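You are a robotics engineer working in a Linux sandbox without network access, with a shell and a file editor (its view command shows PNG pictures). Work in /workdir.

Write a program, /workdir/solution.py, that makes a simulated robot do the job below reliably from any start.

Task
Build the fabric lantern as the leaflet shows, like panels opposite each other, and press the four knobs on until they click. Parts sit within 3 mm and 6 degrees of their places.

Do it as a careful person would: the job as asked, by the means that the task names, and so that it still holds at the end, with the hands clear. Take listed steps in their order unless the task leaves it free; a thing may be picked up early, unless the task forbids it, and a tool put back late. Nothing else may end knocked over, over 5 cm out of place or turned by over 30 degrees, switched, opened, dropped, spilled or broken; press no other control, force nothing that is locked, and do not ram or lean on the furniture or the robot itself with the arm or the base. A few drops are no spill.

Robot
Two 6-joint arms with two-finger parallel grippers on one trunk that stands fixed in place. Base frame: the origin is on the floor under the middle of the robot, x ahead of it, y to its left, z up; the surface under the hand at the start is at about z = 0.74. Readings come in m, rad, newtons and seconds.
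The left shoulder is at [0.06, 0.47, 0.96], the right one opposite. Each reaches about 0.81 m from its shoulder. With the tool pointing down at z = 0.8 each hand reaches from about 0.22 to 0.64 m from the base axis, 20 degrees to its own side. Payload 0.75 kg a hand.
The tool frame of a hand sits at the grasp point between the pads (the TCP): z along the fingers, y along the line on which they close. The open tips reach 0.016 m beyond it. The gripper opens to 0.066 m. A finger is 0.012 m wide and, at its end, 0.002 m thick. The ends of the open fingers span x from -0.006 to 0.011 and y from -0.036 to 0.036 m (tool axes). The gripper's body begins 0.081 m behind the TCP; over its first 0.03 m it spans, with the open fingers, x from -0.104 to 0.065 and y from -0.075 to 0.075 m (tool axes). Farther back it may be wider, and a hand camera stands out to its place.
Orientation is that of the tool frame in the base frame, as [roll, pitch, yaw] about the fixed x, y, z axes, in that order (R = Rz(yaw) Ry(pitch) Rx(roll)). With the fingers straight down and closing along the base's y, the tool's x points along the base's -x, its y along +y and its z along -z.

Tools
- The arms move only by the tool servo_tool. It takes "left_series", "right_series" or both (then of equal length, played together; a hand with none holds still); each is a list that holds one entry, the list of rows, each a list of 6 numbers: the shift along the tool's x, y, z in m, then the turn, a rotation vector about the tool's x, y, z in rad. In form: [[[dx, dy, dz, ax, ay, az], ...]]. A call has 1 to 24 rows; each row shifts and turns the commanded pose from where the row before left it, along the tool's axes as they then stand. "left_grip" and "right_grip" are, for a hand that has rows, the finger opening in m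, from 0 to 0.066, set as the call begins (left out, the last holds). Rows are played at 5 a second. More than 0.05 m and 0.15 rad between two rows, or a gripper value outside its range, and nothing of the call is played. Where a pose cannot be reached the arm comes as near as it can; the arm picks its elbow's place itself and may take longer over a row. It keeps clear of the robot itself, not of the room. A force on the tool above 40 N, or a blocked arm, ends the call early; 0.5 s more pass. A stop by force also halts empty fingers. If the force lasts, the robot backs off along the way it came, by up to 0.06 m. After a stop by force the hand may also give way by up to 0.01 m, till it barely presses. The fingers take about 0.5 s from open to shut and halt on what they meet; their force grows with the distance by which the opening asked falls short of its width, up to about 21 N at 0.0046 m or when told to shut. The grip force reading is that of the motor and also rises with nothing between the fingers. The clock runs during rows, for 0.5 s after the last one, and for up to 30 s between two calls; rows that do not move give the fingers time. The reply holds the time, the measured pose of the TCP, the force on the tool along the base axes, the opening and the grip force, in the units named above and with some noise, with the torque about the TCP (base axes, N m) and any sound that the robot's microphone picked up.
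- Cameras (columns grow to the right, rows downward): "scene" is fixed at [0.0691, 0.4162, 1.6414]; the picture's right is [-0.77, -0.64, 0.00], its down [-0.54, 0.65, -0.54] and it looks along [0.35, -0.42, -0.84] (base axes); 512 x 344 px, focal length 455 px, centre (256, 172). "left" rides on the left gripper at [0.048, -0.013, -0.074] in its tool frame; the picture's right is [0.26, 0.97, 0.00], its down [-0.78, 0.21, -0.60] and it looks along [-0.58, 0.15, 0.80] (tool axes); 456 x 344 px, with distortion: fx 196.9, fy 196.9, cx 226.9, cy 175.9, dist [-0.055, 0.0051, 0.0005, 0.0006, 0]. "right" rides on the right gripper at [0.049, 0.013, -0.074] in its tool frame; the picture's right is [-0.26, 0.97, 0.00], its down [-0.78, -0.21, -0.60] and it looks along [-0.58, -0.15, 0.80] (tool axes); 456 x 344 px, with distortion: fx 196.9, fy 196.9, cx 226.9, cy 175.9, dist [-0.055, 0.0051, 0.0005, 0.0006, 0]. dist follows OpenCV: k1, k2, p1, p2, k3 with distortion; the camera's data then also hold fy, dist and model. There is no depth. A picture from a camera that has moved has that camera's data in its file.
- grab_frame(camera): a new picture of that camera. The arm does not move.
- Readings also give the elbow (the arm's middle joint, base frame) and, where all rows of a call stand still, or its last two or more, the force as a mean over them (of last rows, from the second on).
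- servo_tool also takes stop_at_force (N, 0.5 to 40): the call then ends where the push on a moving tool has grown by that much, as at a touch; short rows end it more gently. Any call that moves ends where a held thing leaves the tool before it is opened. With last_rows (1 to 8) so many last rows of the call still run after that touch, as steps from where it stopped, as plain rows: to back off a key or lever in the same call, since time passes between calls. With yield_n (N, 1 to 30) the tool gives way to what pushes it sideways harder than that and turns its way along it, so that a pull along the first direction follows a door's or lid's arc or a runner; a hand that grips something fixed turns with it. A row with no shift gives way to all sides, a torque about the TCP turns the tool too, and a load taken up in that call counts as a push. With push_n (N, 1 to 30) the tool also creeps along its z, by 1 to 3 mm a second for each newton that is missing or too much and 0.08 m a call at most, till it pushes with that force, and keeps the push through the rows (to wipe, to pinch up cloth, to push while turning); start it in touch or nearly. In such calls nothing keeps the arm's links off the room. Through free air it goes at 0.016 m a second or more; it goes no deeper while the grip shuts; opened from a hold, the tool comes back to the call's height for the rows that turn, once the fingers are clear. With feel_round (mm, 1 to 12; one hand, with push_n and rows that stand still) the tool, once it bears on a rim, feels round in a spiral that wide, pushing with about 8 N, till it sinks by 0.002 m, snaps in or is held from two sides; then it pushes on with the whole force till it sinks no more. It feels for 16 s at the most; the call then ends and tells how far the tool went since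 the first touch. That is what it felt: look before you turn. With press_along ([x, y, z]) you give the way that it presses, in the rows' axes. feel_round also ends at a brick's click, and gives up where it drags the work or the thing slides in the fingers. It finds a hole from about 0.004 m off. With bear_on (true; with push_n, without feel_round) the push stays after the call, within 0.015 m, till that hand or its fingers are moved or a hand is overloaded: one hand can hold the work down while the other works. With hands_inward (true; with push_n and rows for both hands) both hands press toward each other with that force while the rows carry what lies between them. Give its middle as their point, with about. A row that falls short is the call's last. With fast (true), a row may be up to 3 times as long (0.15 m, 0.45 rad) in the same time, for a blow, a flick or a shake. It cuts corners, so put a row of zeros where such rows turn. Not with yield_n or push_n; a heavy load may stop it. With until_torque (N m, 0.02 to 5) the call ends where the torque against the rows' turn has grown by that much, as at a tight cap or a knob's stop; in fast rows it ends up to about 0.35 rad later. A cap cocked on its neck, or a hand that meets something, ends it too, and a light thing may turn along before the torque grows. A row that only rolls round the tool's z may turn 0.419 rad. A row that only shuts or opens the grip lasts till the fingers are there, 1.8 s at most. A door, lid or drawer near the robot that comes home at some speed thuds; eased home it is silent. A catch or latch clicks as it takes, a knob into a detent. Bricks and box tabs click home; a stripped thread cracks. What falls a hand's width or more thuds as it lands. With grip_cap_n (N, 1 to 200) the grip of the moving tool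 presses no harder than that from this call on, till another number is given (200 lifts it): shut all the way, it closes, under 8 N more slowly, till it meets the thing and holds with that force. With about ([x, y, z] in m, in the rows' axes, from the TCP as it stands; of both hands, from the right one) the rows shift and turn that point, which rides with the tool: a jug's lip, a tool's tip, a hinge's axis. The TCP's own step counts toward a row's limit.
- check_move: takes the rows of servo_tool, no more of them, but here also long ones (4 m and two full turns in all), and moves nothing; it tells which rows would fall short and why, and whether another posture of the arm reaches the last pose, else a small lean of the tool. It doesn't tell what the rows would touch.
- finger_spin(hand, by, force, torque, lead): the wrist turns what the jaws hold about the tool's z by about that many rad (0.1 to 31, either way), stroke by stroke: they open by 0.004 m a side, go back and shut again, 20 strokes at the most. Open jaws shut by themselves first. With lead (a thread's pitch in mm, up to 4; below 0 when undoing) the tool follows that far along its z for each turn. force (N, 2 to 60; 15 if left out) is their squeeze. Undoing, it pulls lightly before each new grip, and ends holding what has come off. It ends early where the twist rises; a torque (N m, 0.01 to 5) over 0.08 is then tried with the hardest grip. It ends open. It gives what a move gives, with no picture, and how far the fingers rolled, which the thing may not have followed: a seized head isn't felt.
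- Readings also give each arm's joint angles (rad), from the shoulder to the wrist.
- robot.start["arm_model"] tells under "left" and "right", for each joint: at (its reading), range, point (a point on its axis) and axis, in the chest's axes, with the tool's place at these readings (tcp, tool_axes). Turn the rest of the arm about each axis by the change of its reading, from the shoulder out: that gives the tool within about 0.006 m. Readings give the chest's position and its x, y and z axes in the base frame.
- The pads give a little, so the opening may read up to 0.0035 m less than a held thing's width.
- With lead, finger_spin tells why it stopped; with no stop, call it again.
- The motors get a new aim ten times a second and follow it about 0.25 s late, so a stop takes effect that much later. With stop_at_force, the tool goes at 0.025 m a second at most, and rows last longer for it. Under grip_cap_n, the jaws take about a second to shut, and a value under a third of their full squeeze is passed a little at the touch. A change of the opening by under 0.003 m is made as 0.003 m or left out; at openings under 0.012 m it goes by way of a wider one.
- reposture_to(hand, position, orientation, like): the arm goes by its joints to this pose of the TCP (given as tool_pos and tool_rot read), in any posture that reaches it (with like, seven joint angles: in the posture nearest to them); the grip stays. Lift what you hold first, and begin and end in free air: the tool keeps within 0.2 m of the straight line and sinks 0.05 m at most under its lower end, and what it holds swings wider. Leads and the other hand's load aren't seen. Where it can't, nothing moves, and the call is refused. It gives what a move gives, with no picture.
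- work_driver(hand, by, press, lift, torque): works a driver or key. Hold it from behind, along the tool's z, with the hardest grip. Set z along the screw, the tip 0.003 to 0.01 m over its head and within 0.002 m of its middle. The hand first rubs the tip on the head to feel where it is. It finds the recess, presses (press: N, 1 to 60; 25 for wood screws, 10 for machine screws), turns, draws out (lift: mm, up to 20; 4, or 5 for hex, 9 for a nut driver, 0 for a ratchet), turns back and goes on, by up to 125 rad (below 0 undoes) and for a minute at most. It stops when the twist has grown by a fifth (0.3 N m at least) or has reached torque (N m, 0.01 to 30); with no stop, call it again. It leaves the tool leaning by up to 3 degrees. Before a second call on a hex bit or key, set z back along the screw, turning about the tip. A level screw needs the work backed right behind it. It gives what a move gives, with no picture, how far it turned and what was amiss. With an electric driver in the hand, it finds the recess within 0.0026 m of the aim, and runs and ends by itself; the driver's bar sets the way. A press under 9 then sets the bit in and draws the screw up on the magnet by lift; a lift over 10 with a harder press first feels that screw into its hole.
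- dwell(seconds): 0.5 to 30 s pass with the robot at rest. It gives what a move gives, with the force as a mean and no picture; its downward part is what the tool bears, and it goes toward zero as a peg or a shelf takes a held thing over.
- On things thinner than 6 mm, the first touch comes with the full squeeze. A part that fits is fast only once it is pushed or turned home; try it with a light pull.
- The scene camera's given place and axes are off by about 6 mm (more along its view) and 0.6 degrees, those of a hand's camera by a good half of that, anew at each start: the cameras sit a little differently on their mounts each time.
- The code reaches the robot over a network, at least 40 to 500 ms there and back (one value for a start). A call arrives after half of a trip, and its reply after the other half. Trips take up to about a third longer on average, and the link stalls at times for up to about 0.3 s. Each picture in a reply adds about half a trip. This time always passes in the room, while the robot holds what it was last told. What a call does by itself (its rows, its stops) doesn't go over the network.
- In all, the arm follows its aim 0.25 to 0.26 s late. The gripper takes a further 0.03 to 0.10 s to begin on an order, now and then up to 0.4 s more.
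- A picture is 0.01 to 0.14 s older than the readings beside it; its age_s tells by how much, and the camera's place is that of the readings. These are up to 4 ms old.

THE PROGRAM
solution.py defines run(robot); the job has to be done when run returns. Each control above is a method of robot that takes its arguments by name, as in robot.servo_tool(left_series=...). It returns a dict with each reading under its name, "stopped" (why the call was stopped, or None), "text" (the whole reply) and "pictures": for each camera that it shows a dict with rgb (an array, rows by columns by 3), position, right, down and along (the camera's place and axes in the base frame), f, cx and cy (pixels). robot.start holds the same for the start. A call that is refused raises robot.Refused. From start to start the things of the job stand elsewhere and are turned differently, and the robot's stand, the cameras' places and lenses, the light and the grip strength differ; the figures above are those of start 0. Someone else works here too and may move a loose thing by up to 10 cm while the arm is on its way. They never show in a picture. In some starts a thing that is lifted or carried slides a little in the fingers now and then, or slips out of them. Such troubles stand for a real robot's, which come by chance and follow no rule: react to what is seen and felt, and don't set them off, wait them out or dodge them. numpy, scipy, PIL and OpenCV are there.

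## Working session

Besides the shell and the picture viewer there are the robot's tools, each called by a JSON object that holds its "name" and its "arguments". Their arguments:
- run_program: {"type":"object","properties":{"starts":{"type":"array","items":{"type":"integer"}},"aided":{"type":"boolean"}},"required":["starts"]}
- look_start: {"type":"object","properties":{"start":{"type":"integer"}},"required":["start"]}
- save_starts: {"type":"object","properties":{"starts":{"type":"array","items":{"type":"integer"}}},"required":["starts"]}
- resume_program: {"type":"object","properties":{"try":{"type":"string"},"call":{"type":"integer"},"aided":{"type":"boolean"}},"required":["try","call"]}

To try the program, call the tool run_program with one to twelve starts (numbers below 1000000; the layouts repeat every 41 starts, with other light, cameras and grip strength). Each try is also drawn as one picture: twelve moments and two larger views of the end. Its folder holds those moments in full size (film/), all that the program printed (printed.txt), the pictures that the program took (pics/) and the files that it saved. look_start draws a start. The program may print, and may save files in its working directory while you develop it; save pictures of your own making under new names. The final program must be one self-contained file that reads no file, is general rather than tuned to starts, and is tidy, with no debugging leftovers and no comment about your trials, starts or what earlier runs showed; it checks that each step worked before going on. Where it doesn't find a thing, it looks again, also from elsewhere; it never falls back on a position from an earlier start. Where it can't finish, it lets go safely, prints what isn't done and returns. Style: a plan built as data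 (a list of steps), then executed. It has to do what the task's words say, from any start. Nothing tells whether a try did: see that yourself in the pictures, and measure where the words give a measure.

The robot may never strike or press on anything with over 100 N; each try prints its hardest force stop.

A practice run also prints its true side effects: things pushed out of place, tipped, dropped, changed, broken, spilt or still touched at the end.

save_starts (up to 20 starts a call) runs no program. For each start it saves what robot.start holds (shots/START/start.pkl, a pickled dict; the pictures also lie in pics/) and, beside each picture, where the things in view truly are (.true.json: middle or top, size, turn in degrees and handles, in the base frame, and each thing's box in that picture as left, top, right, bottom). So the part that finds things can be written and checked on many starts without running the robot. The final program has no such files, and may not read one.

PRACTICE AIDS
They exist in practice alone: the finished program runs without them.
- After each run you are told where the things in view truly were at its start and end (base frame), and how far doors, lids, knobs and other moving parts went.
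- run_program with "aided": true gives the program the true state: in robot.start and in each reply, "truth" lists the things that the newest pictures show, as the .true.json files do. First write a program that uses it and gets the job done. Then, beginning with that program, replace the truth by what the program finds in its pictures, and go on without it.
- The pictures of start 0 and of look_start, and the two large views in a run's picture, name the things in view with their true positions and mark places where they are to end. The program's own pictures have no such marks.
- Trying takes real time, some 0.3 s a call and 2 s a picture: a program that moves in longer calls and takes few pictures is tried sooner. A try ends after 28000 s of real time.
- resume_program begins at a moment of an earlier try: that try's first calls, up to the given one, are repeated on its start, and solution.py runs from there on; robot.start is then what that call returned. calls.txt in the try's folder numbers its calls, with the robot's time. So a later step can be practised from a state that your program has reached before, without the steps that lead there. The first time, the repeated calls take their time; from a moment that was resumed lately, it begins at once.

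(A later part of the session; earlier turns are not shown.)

```bash
cd /workdir; cat src/a_geometry.py src/b_shapes.py src/c_picture.py
```

```text
"""Builds the fabric lantern with two soft arms and their hand cameras.

Every picture is matched against solid models of the parts. One Kalman filter holds the poses of the
parts together with the errors of the arms and cameras, so looking at the work also calibrates the robot.
The job itself is the list PLAN at the end of this file. Shapes are given in mm, all else in m and rad.
"""
import functools
import itertools
from collections import namedtuple

import cv2
import numpy as np
from numpy.linalg import norm
from scipy.optimize import linear_sum_assignment
from scipy.sparse.csgraph import dijkstra
from scipy.spatial import ConvexHull
from scipy.spatial.distance import cdist
from scipy.spatial.transform import Rotation

MM = 0.001
TABLE = 0.74
QUARTER = np.pi / 2
RANDOM = np.random.default_rng(0)


class Trouble(Exception):
    """An action did not work out; the step may be tried again."""


# ---------------------------------------------------------------------------------------------- geometry

def pose(shift=(0, 0, 0), turn=(0, 0, 0)):
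    """A 4 x 4 pose from a shift and a rotation vector."""
    T = np.eye(4)
    T[:3, :3] = cv2.Rodrigues(np.array(turn, float))[0]
    T[:3, 3] = shift
    return T


def turn_x(angle):
    return pose(turn=(angle, 0, 0))


def turn_y(angle):
    return pose(turn=(0, angle, 0))


def turn_z(angle):
    return pose(turn=(0, 0, angle))


def up(height):
    return pose((0, 0, height))


def nudge(twist):
    return pose(twist[:3], twist[3:])


def twist_of(T):
    """The inverse of nudge."""
    if np.trace(T) > 3.9999:
        turn = np.array([T[2, 1] - T[1, 2], T[0, 2] - T[2, 0], T[1, 0] - T[0, 1]]) / 2
    else:
        turn = cv2.Rodrigues(T[:3, :3])[0].ravel()
    return np.concatenate([T[:3, 3], turn])


def inv(T):
    U = np.eye(4)
    U[:3, :3] = T[:3, :3].T
    U[:3, 3] = -T[:3, 3] @ T[:3, :3]
    return U


def apply(T, points):
    return np.asarray(points) @ T[:3, :3].T + T[:3, 3]


def adjoint(T):
    """Carries a twist from the frame T into the frame that T is given in."""
    x, y, z = T[:3, 3]
    A = np.zeros((6, 6))
    A[:3, :3] = A[3:, 3:] = T[:3, :3]
    A[:3, 3:] = np.array([[0, -z, y], [z, 0, -x], [-y, x, 0]]) @ T[:3, :3]
    return A


def unit(v):
    return v / np.maximum(norm(v, axis=-1, keepdims=True), 1e-12)


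def between(A, B, share):
    return A @ nudge(share * twist_of(inv(A) @ B))


def heading(T):
    return np.arctan2(T[1, 0] - T[0, 1], T[0, 0] + T[1, 1])


def tilt(T):
    return np.arccos(np.clip(T[2, 2], -1, 1))


def on_table(x, y, yaw=0.0):
    return pose((x, y, TABLE), (0, 0, yaw))


# -------------------------------------------------------------------------------------------- kinematics

UPPER_ARM, FOREARM, HAND, ELBOW_BEND = 0.30586, 0.3, 0.1998, 0.19598
JOINT_LOW = np.array([-1.2, -1.2, 0.6, -1.9, 0.2, -2.95])
JOINT_HIGH = np.array([1.7, 1.18, 2.6, 1.9, 2.13, 2.95])
TOOL_DOWN = turn_y(np.pi)


def shoulder(side):
    """side is +1 for the left arm and -1 for the right."""
    return np.array([0.06, 0.47 * side, 0.96])


def arm_frames(side, q, stretch=(0, 0)):
    """The poses of the forearm (at the elbow) and of the tool."""
    upper = pose(shoulder(side), (0, 0, -side * q[0])) @ turn_y(q[1] + ELBOW_BEND)
    fore = upper @ pose((0, 0, UPPER_ARM + stretch[0]), (0, q[2] - ELBOW_BEND, 0))
    wrist = fore @ pose((0, 0, FOREARM + stretch[1]), (0, 0, -side * q[3])) @ turn_y(q[4])
    return fore, wrist @ pose((0, 0, HAND), (0, 0, -side * q[5]))


def forward(side, q):
    return arm_frames(side, q)[1]


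def inverse(side, T, stretch=(0, 0)):
    """The joint angles for a tool pose; the elbow is straight where the pose is too far away."""
    upper, fore = UPPER_ARM + stretch[0], FOREARM + stretch[1]
    wrist = T[:3, 3] - HAND * T[:3, 2] - shoulder(side)
    span = np.clip(norm(wrist), 0.05, upper + fore - 1e-6)
    swing = np.arctan2(wrist[1], wrist[0])
    lean = np.arccos(unit(wrist)[2]) - np.arccos((upper**2 + span**2 - fore**2) / (2 * upper * span))
    bend = np.arccos((span**2 - upper**2 - fore**2) / (2 * upper * fore))
    M = turn_y(-lean - bend) @ turn_z(-swing) @ T
    return np.array([-side * swing, lean - ELBOW_BEND, bend + ELBOW_BEND, -side * np.arctan2(M[1, 2], M[0, 2]),
                     tilt(M), -side * np.arctan2(M[2, 1], -M[2, 0])])


def within_limits(q):
    return np.all(q > JOINT_LOW) and np.all(q < JOINT_HIGH)


def derivative(function, x):
    """The twists, in its own frame, by which the pose function(x) moves with each entry of x."""
    back = inv(function(x))
    return np.array([twist_of(back @ function(x + step)) for step in 1e-6 * np.eye(len(x))]).T * 1e6


def gravity_load(side, q):
    """Roughly the torque of the arm's own weight on each joint."""
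    pitch = q[1] + q[2]
    hand = 0.7 * (np.sin(pitch) * np.cos(q[4]) + np.cos(pitch) * np.sin(q[4]) * np.cos(q[3]))
    elbow = 3.3 * np.sin(pitch) + hand
    roll = -0.7 * np.sin(pitch) * np.sin(q[4]) * np.sin(q[3])
    wrist = 0.7 * (np.cos(pitch) * np.sin(q[4]) + np.sin(pitch) * np.cos(q[4]) * np.cos(q[3]))
    return np.array([0, 6.0 * np.sin(q[1] + ELBOW_BEND) + elbow, elbow, roll, wrist, 0])


# ------------------------------------------------------------------------------------------------ shapes

GREEN, BLACK, WALNUT, PALE, RED, BRASS, WHITE, CREAM, LIGHT = range(9)
TENON, SOCKET, BASE_TOP, POST_LENGTH, PIN, PLATE, HANDLE = 16, 50, 24, 140, 19, 8, 50


def box(x, y, low, high, at=(0, 0), bevel=0):
    """The corners of a box with half widths x and y."""
    corners = np.array(list(itertools.product((-1, 1), repeat=3)))
    half = np.array([x, y, (high - low) / 2])
    cuts = bevel * (1 - np.eye(3)) if bevel else [0]
    return np.vstack([corners * (half - cut) for cut in cuts]) + [*at, (high + low) / 2]


def lathe(*profile, at=(0, 0), sides=16):
    """The corners of an upright round body with the given (radius, height) profile."""
    angles = (np.arange(sides) + 0.5) * 2 * np.pi / sides
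    grow = 1 / np.sinc(1 / sides) ** 2
    return np.array([[at[0] + grow * r * np.cos(a), at[1] + grow * r * np.sin(a), z]
                     for r, z in profile for a in angles])


class Solid:
    """A convex body with convex holes. A rough one hides things, but its outline is not measured."""

    def __init__(self, material, *corners, holes=(), rough=False):
        self.material, self.rough = material, rough
        self.holes = [Solid(material, hole) for hole in holes]
        self.corners = np.vstack(corners) * MM
        self.middle = (self.corners.min(0) + self.corners.max(0)) / 2
        self.half, self.radius = np.ptp(self.corners, axis=0) / 2, norm(self.corners - self.middle, axis=1).max()
        hull = ConvexHull(self.corners)
        self.planes, face = np.unique(hull.equations.round(7), axis=0, return_inverse=True)
        face = face.ravel()
        self.edges = np.array([[*np.delete(hull.simplices[i], k), face[i], face[j]]
                               for (i, k), j in np.ndenumerate(hull.neighbors) if face[i] < face[j]])

    def heights(self, points):
        """How far points lie outside of each face."""
        return points @ self.planes[:, :3].T + self.planes[:, 3]

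    def crossing(self, eye, rays):
        """The nearness (1 / depth) at which rays enter and leave, and the face they enter by."""
        height = self.heights(eye) + 1e-12
        near = rays @ (self.planes[:, :3].T / -height)
        entering = np.where(height > 0, near, np.inf)
        return entering.min(1), np.where(height < 0, near, 0).max(1).clip(0), entering.argmin(1)

    def hit(self, eye, rays):
        """The nearness of the surface along rays (0 for a miss) and its normal (0 inside a hole)."""
        near, far, face = self.crossing(eye, rays)
        normal = self.planes[face, :3]
        for hole in self.holes:
            enter, leave, _ = hole.crossing(eye, rays)
            inside = (enter * 1.0001 >= near) & (near > leave)
            near[inside], normal[inside] = leave[inside], 0
        return np.where((near > far * 1.0001) & (near < np.inf), near, 0), normal

    def edges_from(self, eye):
        """The ends of the edges that may show from the eye: outline, sharp creases and rims of holes."""
        front = self.heights(eye) > 0
        a, b = self.edges[:, 2:].T
        show = (front[a] != front[b]) | (front[a] & self.sharp())
        return np.vstack([self.corners[self.edges[show, :2]]] +
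                         [hole.corners[hole.edges[hole.sharp(), :2]] for hole in self.holes])

    def sharp(self):
        return (self.planes[self.edges[:, 2], :3] * self.planes[self.edges[:, 3], :3]).sum(1) < 0.3

    def wire(self, step):
        """Points along all edges."""
        return np.vstack([np.linspace(a, b, int(norm(b - a) / step) + 2) for a, b in self.corners[self.edges[:, :2]]])


class Kind:
    """A rigid shape that looks the same in `folds` turns about its z axis (0: in any turn)."""

    def __init__(self, name, folds, *solids, step=6 * MM):
        self.name, self.folds, self.solids = name, folds, solids
        wire = np.vstack([solid.wire(step) for solid in solids])
        self.points = wire[np.unique((wire / step * 2).round(), axis=0, return_index=True)[1]]
        self.middle = (wire.min(0) + wire.max(0)) / 2
        self.radius = norm(wire - self.middle, axis=1).max()


Body = namedtuple("Body", "kind pose")


def gap(one, other, enough):
    """Roughly the free distance between two bodies, up to what is enough."""
    if norm(apply(one.pose, one.kind.middle) - apply(other.pose, other.kind.middle)) > (
            one.kind.radius + other.kind.radius + max(enough, 0)):
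        return enough
    for a, b in ((one, other), (other, one)):
        points = apply(inv(b.pose) @ a.pose, a.kind.points)
        for solid in b.kind.solids:
            near = points[(abs(points - solid.middle) < solid.half + enough).all(1)]
            enough = solid.heights(near).max(1).min(initial=enough)
    return enough


CORNERS = [(-SOCKET, -SOCKET), (SOCKET, -SOCKET), (SOCKET, SOCKET), (-SOCKET, SOCKET)]
BASE = Kind("base", 4, Solid(WALNUT, box(68, 68, 0, BASE_TOP), holes=[
    lathe((23, 18), (23, BASE_TOP), sides=24), *(box(6.4, 6.4, 7, BASE_TOP, at) for at in CORNERS)]))
CUP = Kind("cup", 0, Solid(BRASS, lathe((20, 0), (22, 2), (22, 20), sides=24),
                           holes=[lathe((18.7, 3), (18.7, 20), sides=24)]))
CANDLE = Kind("candle", 0, Solid(WHITE, lathe((16, 0), (17.9, 2), (17.9, 38.5), sides=24)),
              Solid(BRASS, lathe((2, 38.5), (5, 46), (1, 59), sides=6), rough=True))
KNOB = Kind("knob", 0, Solid(RED, lathe((10, 0), (10.8, 2), (10.8, 14), (6, 17), (1, 18)),
                             holes=[lathe((4.5, 0), (4.5, 12), sides=8)]))
POST = Kind("post", 1,
            Solid(PALE, box(9, 9, 0, POST_LENGTH),
                  holes=[box(2.25, 3, 0, POST_LENGTH, (6.75, 0)), box(3, 2.25, 0, POST_LENGTH, (0, 6.75))]),
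            Solid(PALE, box(6, 6, 1.2 - TENON, 0), box(4.8, 4.8, -TENON, 0)),
            Solid(PALE, lathe((4, POST_LENGTH), (4, POST_LENGTH + 15.5), (2.6, POST_LENGTH + PIN), sides=12)))
RED_PANEL, CREAM_PANEL = PANELS = tuple(
    Kind(name, 2, Solid(WALNUT, box(45, 2.5, 0, 139, bevel=0.8), holes=[box(37, 2.5, 8, 131)]),
         Solid(fabric, box(37, 0.5, 8, 131)))
    for name, fabric in (("red panel", RED), ("cream panel", CREAM)))
TOP = Kind("top frame", 2,
           Solid(WALNUT, box(68, 68, 0, PLATE), holes=[
               box(37, 37, 0, PLATE), *(lathe((4.7, 0), (4.7, PLATE), at=at, sides=12) for at in CORNERS)]),
           Solid(PALE, lathe((4.9, -36), (4.9, 36), at=(HANDLE, 0), sides=12)[:, ::-1]),
           *(Solid(PALE, lathe((9, PLATE), (6, 46), at=(50 * end, 0), sides=8),
                   box(6, 5, 45, 56, (42 * end, 0)), rough=True) for end in (-1, 1)))
POST_RACK = Kind("post rack", 2, Solid(PALE, box(105, 30, 0, 24)))
PANEL_RACK = Kind("panel rack", 2, Solid(PALE, box(100, 55, 0, 24)))
STAND = Kind("robot's stand", 1, Solid(BLACK, box(200, 620, 40, 112, (-10, 0)), rough=True), step=0.05)
WORK_SPACE = Kind("work space", 4, Solid(GREEN, box(120, 120, 0, 220), rough=True), step=0.05)
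FOREARM_SHAPE = Kind("forearm", 1, Solid(BLACK, box(38, 38, -30, 330), rough=True), step=0.025)
GRIPPER_BODY = Kind("gripper", 1, Solid(BLACK, box(33, 76, -112, -74), rough=True),
                    Solid(BLACK, box(18, 30, -120, -62, (52, 0)), rough=True),
                    Solid(BLACK, box(38, 28, -150, -81, (-68, 0)), rough=True),
                    Solid(BLACK, box(38, 42, -220, -100), rough=True), step=0.012)
FINGER_HULL = [(-3.5, 0, 17), (8.5, 0, 17), (-3.5, 3, 17), (8.5, 3.5, 17), (-21.5, 4, -35), (-21.5, 22, -35),
               (16, 18, -18), (28, 4, -42), (28, 30, -42), (-30, 4, -70), (-30, 32, -70), (28, 32, -70), (28, 8, -70)]
FINGER_EDGES = [(-2.2, 0, 16.4), (-20.47, 5.05, -35), (7.7, 0, 16.4), (7.6, 2.53, 16.4), (14.72, 16.99, -18)]
GRIP_POINT = pose((2.7 * MM, 0, 14 * MM))


def finger_shapes(corners, opening, rough):
    finger = np.array(corners) + [0, opening / MM / 2, 0]
    return Kind("fingers", 1, *(Solid(BLACK, finger * [1, sign, 1], rough=rough) for sign in (1, -1)))


@functools.lru_cache(maxsize=None)
def finger_hull(opening_mm):
    return finger_shapes(FINGER_HULL, max(opening_mm, 0) * MM, True)


# ---------------------------------------------------------------------------------------------- pictures

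# Colours relative to the table, as logarithms of red / green, green / blue and brightness:
# the material, the means, the spreads, and the correlations of the pairs 0-1, 0-2 and 1-2.
COLOURS = [
    (GREEN, (0.001, 0.013, -0.19), (0.020, 0.022, 0.19), (0.24, -0.12, -0.47)),
    (GREEN, (0.002, -0.010, 0.05), (0.011, 0.016, 0.10), (-0.31, 0.21, -0.53)),
    (BLACK, (0.114, -0.037, -1.40), (0.030, 0.039, 0.22), (-0.14, -0.20, -0.24)),
    (WALNUT, (0.315, 0.082, -0.94), (0.058, 0.064, 0.29), (0.49, -0.27, -0.70)),
    (WALNUT, (0.305, 0.021, -0.57), (0.049, 0.056, 0.20), (0.91, -0.56, -0.62)),
    (PALE, (0.330, 0.298, -0.57), (0.032, 0.053, 0.24), (0.40, -0.47, -0.57)),
    (PALE, (0.348, 0.226, -0.26), (0.022, 0.030, 0.21), (0.37, -0.55, -0.12)),
    (RED, (0.925, -0.007, -0.68), (0.184, 0.069, 0.35), (0.30, -0.37, -0.86)),
    (RED, (1.449, 0.019, -1.50), (0.366, 0.101, 0.33), (-0.62, -0.74, 0.24)),
    (BRASS, (0.360, 0.763, -0.39), (0.050, 0.100, 0.28), (0.89, -0.80, -0.73)),
    (BRASS, (0.435, 1.164, -1.05), (0.155, 0.384, 0.37), (0.89, -0.78, -0.75)),
    (WHITE, (0.124, 0.011, 0.13), (0.017, 0.049, 0.31), (-0.46, 0.46, -0.92)),
    (CREAM, (0.251, 0.152, -0.58), (0.050, 0.049, 0.24), (0.74, -0.63, -0.67)),
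]
LENS = np.array([-0.055, 0.0051, 0.0005, 0.0006, 0])


def blur(image, sigma):
    return cv2.GaussianBlur(image, (0, 0), sigma)


def sample(image, pixels, how=cv2.INTER_LINEAR):
    """The image's values at an array of pixels, shaped (n, 2) or (m, n, 2)."""
    grid = np.float32(pixels.reshape(len(pixels), -1, 2))
    values = cv2.remap(image, grid, None, how, borderMode=cv2.BORDER_REPLICATE)
    return values.reshape(pixels.shape[:-1] + image.shape[2:])


class Picture:
    """A picture with its lens and, in cues, a map for each material of how much a pixel looks like it."""

    def __init__(self, data, table_colour):
        self.rgb = blur(np.float32(data["rgb"]), 0.7)
        self.size = np.array(self.rgb.shape[1::-1])
        self.focal, self.centre = data["f"], np.array([data["cx"], data["cy"]]) - 0.5
        self.lens = np.array(data.get("dist", LENS), float)
        colour = blur(self.rgb, 0.5) + 6
        red, green, blue = cv2.split(colour)
        greenish = (green > 1.05 * red) & (green > 1.06 * blue) & (green > 70)
        self.table_colour = np.median(colour[greenish], 0) if greenish.mean() > 0.04 else table_colour
        red, green, blue = cv2.split(np.log(colour / np.float32(self.table_colour)))
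        self.features = np.dstack([red - green, green - blue, (red + green + blue) / 3])
        odds = np.zeros((LIGHT, *red.shape), np.float32)
        for material, mean, spread, (ab, ac, bc) in COLOURS:
            root = np.linalg.cholesky(np.array([[1, ab, ac], [ab, 1, bc], [ac, bc, 1]]) * np.outer(spread, spread))
            off = cv2.transform(self.features - np.float32(mean), np.linalg.inv(root))
            odds[material] += (1 + cv2.transform(off * off, np.ones((1, 3))) / 7) ** -5 / np.prod(np.diag(root))
        self.cues = np.concatenate([odds / (odds.sum(0) + 1e-9), self.features[None, ..., 2]])

    def project(self, points):
        depth = np.maximum(points[..., 2], 1e-3)
        x, y = (points[..., 0] / depth).clip(-3, 3), (points[..., 1] / depth).clip(-3, 3)
        k1, k2, p1, p2 = self.lens[:4]
        r = np.minimum(x * x + y * y, 4)
        gain = 1 + r * (k1 + k2 * r) + 2 * (p1 * y + p2 * x)
        return np.stack([x * gain + p2 * r, y * gain + p1 * r], -1) * self.focal + self.centre

    def rays(self, pixels):
        rays = np.ones((len(pixels), 3))
        rays[:, :2] = (pixels - self.centre) / self.focal
        for _ in range(5):
            rays[:, :2] += (pixels - self.project(rays)) * 1.08 / self.focal
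        return rays

    def shows(self, pixels, border=3):
        return np.all((pixels > border) & (pixels < self.size - 1 - border), -1)

    def cue(self, materials, pixels):
        """The value of each pixel in the map of its own material."""
        pixels = pixels.clip(0, self.size - 1)
        pixels[..., 1] += self.size[1] * materials
        return sample(self.cues.reshape(-1, self.size[0]), pixels)

    def find_edges(self, pixels, normals, materials, reach):
        """Along each normal, the offset and the strength of the edge at which the material ends."""
        steps = np.arange(-np.ceil(reach) - 2, np.ceil(reach) + 2.1, 0.5)
        line = pixels[:, None] + steps[:, None] * normals[:, None]
        along = normals[:, None, ::-1] * [1, -1]
        colour = sum(sample(self.rgb, line + k * along, cv2.INTER_CUBIC) for k in (-1, 0, 1)) / 3
        cue = self.cue(materials[:, None], line)
        slope = norm(colour[:, 4:-2] - colour[:, 2:-4], axis=2)
        before, here, after = slope[:, :-2], slope[:, 1:-1], slope[:, 2:]
        green = sample(self.cues[GREEN], line) * (materials[:, None] != LIGHT)
        fall = np.maximum(cue[:, :-8] - cue[:, 8:], (green[:, 8:] - green[:, :-8]) * (cue.max(1)[:, None] > 0.3))
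        merit = np.sqrt(here) * fall.clip(0, 0.6) * np.exp(-0.5 * (steps[4:-4] / reach) ** 2)
        merit *= (here >= before) & (here >= after) & (fall > 0.15) & (here > 5)
        best = np.arange(len(pixels)), merit.argmax(1)
        bend = np.minimum(before[best] - 2 * here[best] + after[best], -1e-6)
        offset = steps[4:-4][best[1]] + 0.25 * ((before[best] - after[best]) / bend).clip(-1, 1)
        return offset, here[best] * (merit[best] > 0)
```

```bash
cd /workdir; cat src/g_arm.py src/h_planning.py
```

```text
# -------------------------------------------------------------------------------------------------- arms

WANDER = spread(0.35, 0.35, 0.0015, 0.0015)
LEVERS = np.array([0.6, 0.6, 0.45, 0.3, 0.3, 0.11])
STIFFNESS = np.array([45, 250, 227, 45, 120, 18])
# By how much a command leads a falling and a rising joint, and how that grows with the joint's load.
LEAD = 1e-3 * np.array([[-5, 0, 0, -2.6, -2, -4.3], [5, 0, 0, 2, 0.4, 6.3]])
LEAD_BY_LOAD = 1e-3 * np.array([[0, -4.4, -5.3, -10, -3, 0], [0, -1.1, -1.15, -10, -3, 0]])
STICKY_JOINTS = (0, 1, 2, 5)
WIDE_OPEN, MARGIN = 0.066, 0.015


class Linkage(Frame):
    """An arm's joints. Its state: the offsets of the joints and of the mount, flex under load, link lengths."""

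    def __init__(self, world, side):
        deviation = [*[0.02] * 3, *[0.045] * 3, *spread(5, 5, 0.008, 0), 0, 0.0015, 0.003, 0.02, 0.02, 0, 1.5 * MM, 1.5 * MM]
        super().__init__(world, None, np.eye(4), deviation)
        self.side, self.q, self.errors, self.slopes = side, np.zeros(6), np.zeros(len(deviation)), None

    def mount(self, errors):
        return pose(shoulder(self.side)) @ nudge(errors[6:12]) @ pose(-shoulder(self.side))

    def offsets(self, q, errors):
        return errors[:6] + errors[12:18] * gravity_load(self.side, q)

    def frames(self, q, errors):
        return self.mount(errors) @ arm_frames(self.side, q + self.offsets(q, errors), errors[18:])

    def solve(self, T):
        q = inverse(self.side, inv(self.mount(self.errors)) @ T, self.errors[18:])
        return q - self.offsets(q - self.errors[:6], self.errors)

    def move(self, q):
        self.q, self.slopes = q, None
        self.correct(0)

    def correct(self, change):
        self.errors += change
        self.local = self.frames(self.q, self.errors)[1]

    def own_motion(self):
        if self.slopes is None:
            self.slopes = derivative(lambda errors: self.frames(self.q, errors)[1], self.errors)
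        return self.slopes


class Arm:
    """One arm. Joint angles q are as the motors read them; poses are where the hand truly is."""

    def __init__(self, robot, world, name):
        self.robot, self.world, self.name, self.side = robot, world, name, 1 if name == "left" else -1
        self.links = Linkage(world, self.side)
        self.flange = Frame(world, self.links, np.eye(4), spread(1, 1.5, 0.004, 0))
        self.hand = Frame(world, self.flange, np.eye(4), WANDER)
        self.read(robot.start)
        self.mounts = [inv(self.reading) @ self.camera_reading(robot.start["pictures"][name])]
        self.camera = Frame(world, self.hand, self.mounts[0], spread(3, 4, 0.005, 0.005))
        self.picture, self.finger_looks = None, 0
        self.command, self.extra_lead = None, np.zeros((2, 6))
        self.held, self.held_opening, self.clicks = None, 0, 0
        self.parking = inverse(self.side, pose((0.29, 0.45 * self.side, 1.08)) @ TOOL_DOWN)
        world.arms.append(self)

    @property
    def other(self):
        return next(arm for arm in self.world.arms if arm is not self)

    @property
    def q(self):
        return self.links.q

    def solve(self, T):
        return self.links.solve(T @ inv(self.flange.local @ self.hand.local))

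    def bodies(self, q=None, opening=None):
        """Fingers, gripper and forearm."""
        fore, tool = self.links.frames(self.q if q is None else q, self.links.errors)
        hand = tool @ self.flange.local @ self.hand.local
        fingers = finger_hull(round((self.opening if opening is None else opening) / MM))
        return [Body(fingers, hand), Body(GRIPPER_BODY, hand), Body(FOREARM_SHAPE, fore)]

    # Sensing

    @staticmethod
    def camera_reading(data):
        axes = np.array([data["right"], data["down"], data["along"]]).T
        return pose(data["position"], Rotation.from_matrix(axes).as_rotvec())

    def read(self, reply):
        """Merges the readings of the joints with those of the tool."""
        turn = Rotation.from_euler("xyz", reply[self.name + "_tool_rot"]).as_rotvec()
        q = np.delete(reply[self.name + "_joint angles"], 2)
        weights = np.repeat([3.5, 0.35], 3)
        J = weights[:, None] * derivative(functools.partial(forward, self.side), q)
        miss = weights * twist_of(inv(forward(self.side, q)) @ pose(reply[self.name + "_tool_pos"], turn))
        self.arrive(q + np.linalg.solve(J.T @ J + np.eye(6), J.T @ miss))
        self.reading, self.opening = forward(self.side, self.q), reply[self.name + "_opening"]

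    def arrive(self, q):
        """Takes over joint angles. What the arm's model does not explain is forgotten as the arm moves on."""
        keep = 0.97 * np.exp(-norm(q - self.q) / 0.5)
        self.links.move(q)
        self.hand.local = nudge(keep * twist_of(self.hand.local))
        self.world.fade(self.hand, keep)
        self.hand.loosen(WANDER * np.sqrt(1 - keep**2), self.hand.pose @ up(-0.1))

    def see(self, data):
        reading = self.camera_reading(data)
        self.mounts.append(inv(self.reading) @ reading)
        mount = self.mounts[0] @ nudge(np.median([twist_of(inv(self.mounts[0]) @ T) for T in self.mounts[:12]], 0))
        self.arrive(inverse(self.side, reading @ inv(mount)))
        self.picture = Picture(data, self.picture.table_colour if self.picture else (135, 152, 130))
        self.world.observe(self, self.picture)

    def look(self):
        self.see(self.robot.grab_frame(camera=self.name)["pictures"][self.name])

    # Moving

    def lead(self, q, way):
        """How far the command must lead the joints to move them the given way: +1, -1, or 0 to stay."""
        falling, rising = LEAD + LEAD_BY_LOAD * gravity_load(self.side, q) + self.extra_lead
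        return falling + (rising - falling) * (way + 1) / 2

    def rows_to(self, command, pace=1.0):
        """The rows that take the command to the given one along a straight line of the joints."""
        for parts in itertools.count(1):
            poses = [forward(self.side, q) for q in np.linspace(self.command, command, parts + 1)]
            rows = np.array([twist_of(inv(A) @ B) for A, B in zip(poses, poses[1:])])
            if max(norm(rows[:, :3], axis=1).max() / 0.048, norm(rows[:, 3:], axis=1).max() / 0.145) < pace:
                self.command = command
                return rows.tolist()

    def send(self, rows, **options):
        for first in range(0, len(rows), 24):
            reply = self.robot.servo_tool(**{self.name + "_series": [rows[first:first + 24]]}, **options)
            for arm in self.world.arms:
                arm.read(reply)
            self.clicks += "click" in reply["text"]
            cut_short = reply["stopped"] or "out of reach" in reply["text"]
            if cut_short:
                self.command = self.q
            if self.held and self.opening < self.held_opening / 2:
                self.drop()
            if cut_short:
                raise Trouble(f"the {self.name} arm was stopped: {reply['stopped'] or 'out of reach'}")

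    def drop(self):
        thing, self.held = self.held, None
        self.world.forget(thing)
        raise Trouble(f"the {thing.kind.name} slipped out of the fingers")

    def take_command(self):
        """Sets the commanded pose outright, since rows only shift it."""
        self.command = self.q + self.lead(self.q, 0)
        T = forward(self.side, self.command)
        self.read(self.robot.reposture_to(hand=self.name, position=T[:3, 3].tolist(),
                                          orientation=Rotation.from_matrix(T[:3, :3]).as_euler("xyz").tolist(),
                                          like=np.insert(self.command, 2, 0).tolist()))

    def drive(self, corners, pace=1.0, touching=False):
        """Moves the joints through the corners, taking up their friction first wherever they turn round."""
        rows, start, way = [], self.q, None
        for goal in corners:
            before, way = way, np.sign((goal - start).round(5))
            if before is None or pace > 0.5 or np.any(way != before):
                rows += self.rows_to(start + self.lead(start, way))
            rows += self.rows_to(goal + self.lead(goal, way), pace)
            moved, start = abs(goal - start) > 0.008, goal
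        self.send(rows + [[0.0] * 6])
        if not touching:
            gain = np.array([0.3, 0.3, 0.3, 0.15, 0.08, 0.3]) * moved
            self.extra_lead += [way < 0, way > 0] * gain * (start - self.q).clip(-0.008, 0.008)

    def aim(self, T, point=GRIP_POINT, touching=False):
        """Moves the hand straight to T, with most care for the point. Sticky joints stay put if they may."""
        start, goal = self.hand.pose @ point, T @ point
        parts = 1 + int(norm(goal[:3, 3] - start[:3, 3]) / 0.022)
        corners = [self.solve(between(start, goal, (k + 1) / parts) @ inv(point)) for k in range(parts)]
        if np.any(abs(np.diff([self.q, *corners], axis=0)) > 0.7):
            raise Trouble("the way leads out of the arm's reach")
        if parts == 1:
            J = derivative(lambda q: forward(self.side, q) @ point, corners[0]) / spread(0.3, 0.5, 0.008, 0.005)[:, None]
            options = []
            for still in itertools.product((False, True), repeat=len(STICKY_JOINTS)):
                free = ~np.isin(range(6), np.compress(still, STICKY_JOINTS))
                change = np.where(free, 0, self.q - corners[0])
                change[free] = np.linalg.lstsq(J[:, free], -J @ change, rcond=None)[0]
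                options.append((norm(J @ change) ** 2 + free.sum(), corners[0] + change))
            corners = [min(options, key=lambda option: option[0])[1]]
        self.drive(corners, 0.07 if touching and parts == 1 else 0.25, touching)

    def push(self, force=0.0):
        """Stays in place and presses down with the force."""
        J = derivative(lambda q: forward(self.side, q) @ GRIP_POINT, self.q)
        torque = -force * self.reading[2, :3] @ J[:3]
        way = np.clip(torque / STIFFNESS / 0.01, -1, 1)
        self.send(self.rows_to(self.q + self.lead(self.q, way) + torque / STIFFNESS, 0.15) + [[0.0] * 6])

    def grip(self, opening):
        self.send([[0.0] * 6], **{self.name + "_grip": float(opening)})

    # Finding a way

    def spare(self, room, q, enough, opening=None):
        """The room left around fingers, gripper, forearm and load, beyond what their shapes may be off."""
        bodies = self.bodies(q, opening)
        if self.held and opening is None:
            bodies.append(Body(self.held.kind, bodies[0].pose @ self.held.local))
        return [room.clearance(body, enough + off) - off for body, off in zip(bodies, np.array([2, 7, 10, 2]) * MM)]

    def room(self):
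        """Where things are still to be found, the arm stays above their height."""
        missing = [0.19 if kind in RIDERS else 0.06 for kind in (POST_RACK, PANEL_RACK, TOP, CANDLE)
                   if not self.world.all(kind)]
        return Room(self.world, self.world.bodies(self.hand) + self.other.bodies(), TABLE + max(missing, default=0))

    def route(self, goal):
        """The corners of a free way to the goal, or None."""
        room, ends = self.room(), np.array([self.q, goal])
        at_ends = np.array([min(self.spare(room, q, MARGIN)) for q in ends])

        @functools.lru_cache(maxsize=None)
        def is_free(a, b):
            gone, length = 0, abs(nodes[b] - nodes[a]) @ LEVERS
            while gone < length:
                q = nodes[a] + (nodes[b] - nodes[a]) * gone / length
                needed = min(MARGIN, *(at_ends - 2 * MM + 0.08 * abs(ends - q) @ LEVERS))
                spare = min(self.spare(room, q, 0.05)) - needed
                if spare < 0:
                    return False
                gone += spare + 0.012
            return True

        nodes = list(ends)
        for count in (0, 40, 80, 160):
            for end in RANDOM.choice(ends, count):
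                q = end + RANDOM.uniform(0.1, 1) * RANDOM.normal([0, -0.5, 0.15, 0, 0, 0], [0.2, 0.2, 0.3, 0.1, 0.25, 0.2])
                if within_limits(q) and min(self.spare(room, q, 2 * MARGIN)) > MARGIN:
                    nodes.append(q)
            lengths = cdist(nodes * LEVERS, nodes * LEVERS) + 0.1
            while (after := dijkstra(lengths, indices=1, return_predecessors=True)[1])[0] >= 0:
                path = [0]
                while path[-1] != 1:
                    path.append(after[path[-1]])
                blocked = next((edge for edge in zip(path, path[1:]) if not is_free(*sorted(edge))), None)
                if blocked is None:
                    return [nodes[number] for number in path[1:]]
                lengths[blocked] = lengths[blocked[::-1]] = np.inf
        return None

    def travel(self, goal):
        corners = self.route(goal)
        if corners is None and not self.other.held and goal is not self.parking:
            self.other.park()
            corners = self.route(goal)
        if corners is None:
            raise Trouble(f"the {self.name} arm has no free way")
        self.drive(corners, 0.8 if self.held else 1.0)

    def park(self):
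        if abs(self.q - self.parking).max() > 0.05:
            self.travel(self.parking)

    def make_way_for(self, bodies):
        if any(gap(own, body, 0.06) < 0.06 for own in self.bodies() for body in bodies):
            self.park()


# ---------------------------------------------------------------------------------------------- planning

STANDOFF, LIFT = 0.042, 0.03
Handling = namedtuple("Handling", "width opening entry hover grasps")
Carry = namedtuple("Carry", "cost thing arm grasp goal")


def grasps(height, yaws, leans, rolls=(0,), out=0):
    """Hand poses in a thing's frame, each with a cost for its slant. Angles are in degrees here."""
    return [((lean / 25) ** 2 + (roll / 25) ** 2,
             turn_z(np.radians(yaw)) @ pose((0, out * MM, height * MM)) @ turn_x(np.radians(roll))
             @ turn_y(-np.radians(lean)) @ TOOL_DOWN @ inv(GRIP_POINT))
            for yaw, lean, roll in itertools.product(range(0, 360, 360 // yaws), leans, rolls)]


# In mm: the width between the fingers, their opening around it, and the heights above its seat
# at which the part begins to enter and at which it is clear of everything.
HANDLING = {
    BASE: Handling(45, 60, 0, 0, [grasp for out in (-45.5, 45.5)
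                                  for grasp in grasps(22, 4, range(-24, 25, 8), range(-18, 19, 9), out)]),
    CUP: Handling(44, 62, 6, 20, grasps(14, 18, range(-30, 41, 10))),
    CANDLE: Handling(36, 56, 17, 31, grasps(30, 18, range(-30, 51, 10))),
    POST: Handling(18, 36, 16, 30, grasps(130, 4, range(-45, 46, 5))),
    RED_PANEL: Handling(5, 24, 140, 168, grasps(130, 2, range(-35, 36, 5))),
    TOP: Handling(10, 34, 19, 32, grasps(49, 2, range(-24, 25, 6), range(-30, 31, 6))),
    KNOB: Handling(21.6, 40, 11, 24, grasps(9.5, 18, range(-32, 41, 8))),
}
HANDLING[CREAM_PANEL] = HANDLING[RED_PANEL]


def turnings(kind, T):
    """The poses in which a thing looks the same as at T."""
    count = kind.folds or 18
    return [T @ turn_z(2 * np.pi * k / count) for k in range(count)]


def stations(T, rise):
    """The hand's poses around a grasp at T: backed off along the fingers, and raised with the thing."""
    return [T, up(rise) @ T, T @ up(-STANDOFF), T @ up(-STANDOFF / 2), up(rise / 2) @ T]


def strain(q):
    """A cost for postures in which the arm is hard to steer."""
    if not within_limits(q):
        return np.inf
    return 2 * (max(0.95 - q[2], 0) / 0.35) ** 2 + (q[3] / 0.7) ** 2 + (max(0.6 - q[4], 0) / 0.3) ** 2 + (q[5] / 2.5) ** 2


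def by_pose(function):
    """Remembers the results of function(arm, T, rise)."""
    known = {}

    def remembered(arm, T, rise):
        key = arm, rise, (T.round(5) + 0.0).tobytes()
        if key not in known:
            known[key] = function(arm, T, rise)
        return known[key]
    return remembered


def plan_carry(world, thing, goals, hover, slid=False, whim=0.0):
    """The cheapest way for one arm to bring the thing to one of the goals, given as (cost, pose), or None.

    With whim, chance has a say, so that a second attempt differs from the first.
    """
    handling, room, lift = HANDLING[thing.kind], Room(world, world.bodies(thing)), 0 if slid else LIFT

    @by_pose
    def awkward(arm, T, rise):
        cost = strain(arm.solve(T))
        return cost if cost == np.inf else max(cost, *(strain(arm.solve(S)) for S in stations(T, rise)[1:3]))

    @by_pose
    def crowded(arm, T, rise):
        spare = np.full(3, MARGIN)
        for S in stations(T, rise):
            spare = np.minimum(spare, arm.spare(room, arm.solve(S), MARGIN, handling.opening * MM))
            if spare.min() < 0:
                return np.inf
        return 3 * ((1 - spare / MARGIN) ** 2).sum()

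    start, options = thing.pose, []
    for arm, (cost, grasp) in itertools.product(world.arms, handling.grasps):
        cost += awkward(arm, start @ grasp, lift) + whim * RANDOM.random()
        if cost < np.inf:
            options += [Carry(cost + extra + awkward(arm, goal @ grasp, hover), thing, arm, grasp, goal)
                        for extra, goal in goals]
    best = Carry(np.inf, *[None] * 4)
    for option in sorted(options, key=lambda carry: carry.cost):
        cost, _, arm, grasp, goal = option
        if cost >= best.cost:
            break
        for share in (0, 1, 0.5, 0.25, 0.75) if slid else (0, 1):
            if cost < best.cost:
                cost += crowded(arm, (between(start, goal, share) if share < 1 else goal) @ grasp, hover if share else lift)
        if cost < best.cost:
            best = option._replace(cost=cost)
    return best if best.arm else None


def plan_view(world, arms, points, worth, distances, bodies=None):
    """The arm and posture that show most of the points; worth(eye) rates each point from a camera's place.

    The bodies stand for the other arm where that is going to move.
    """
    options, wanted = [], worth(None)
    for arm in arms:
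        others = world.bodies(arm.other.hand) + (arm.other.bodies() if bodies is None else bodies)
        room = Room(world, others, arm.room().floor)
        for target in [None, *RANDOM.choice(points, 260 // len(arms), p=wanted / wanted.sum())]:
            q = arm.q if target is None else view_of(arm, target, RANDOM.uniform(*distances))
            if target is None or strain(q) < 9:
                fingers = arm.bodies(q)[0]
                camera = fingers.pose @ arm.camera.local
                value = worth(camera[:3, 3]) @ in_view(arm.picture, camera, [fingers, *others], points)[1]
                if target is not None or bodies is not None:
                    options.append((value / (1 + 0.15 * np.sqrt(abs(q - arm.q) @ LEVERS)), arm, q, room))
    for value, arm, q, room in sorted(options, key=lambda option: -option[0]):
        if value > 0 and forward(arm.side, q)[0, 3] < 0.57 and min(arm.spare(room, q, 0.04)) > 0.025:
            return arm, q
    return None, None


def view_of(arm, target, distance):
    """A random posture in which the arm's camera faces the target."""
    outward = target - shoulder(arm.side)
    yaw = np.arctan2(outward[1], outward[0])
    turn = turn_z(yaw + RANDOM.normal(0, 0.6)) @ turn_y(RANDOM.uniform(-1.7, 0.1)) @ TOOL_DOWN
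    sight = unit(np.array([RANDOM.normal(0, 0.2), RANDOM.normal(-0.15, 0.2), 1]))
    return arm.solve(pose(target) @ turn @ turn_z(RANDOM.normal(0, 0.7)) @ pose(-apply(arm.camera.local, distance * sight)))
```

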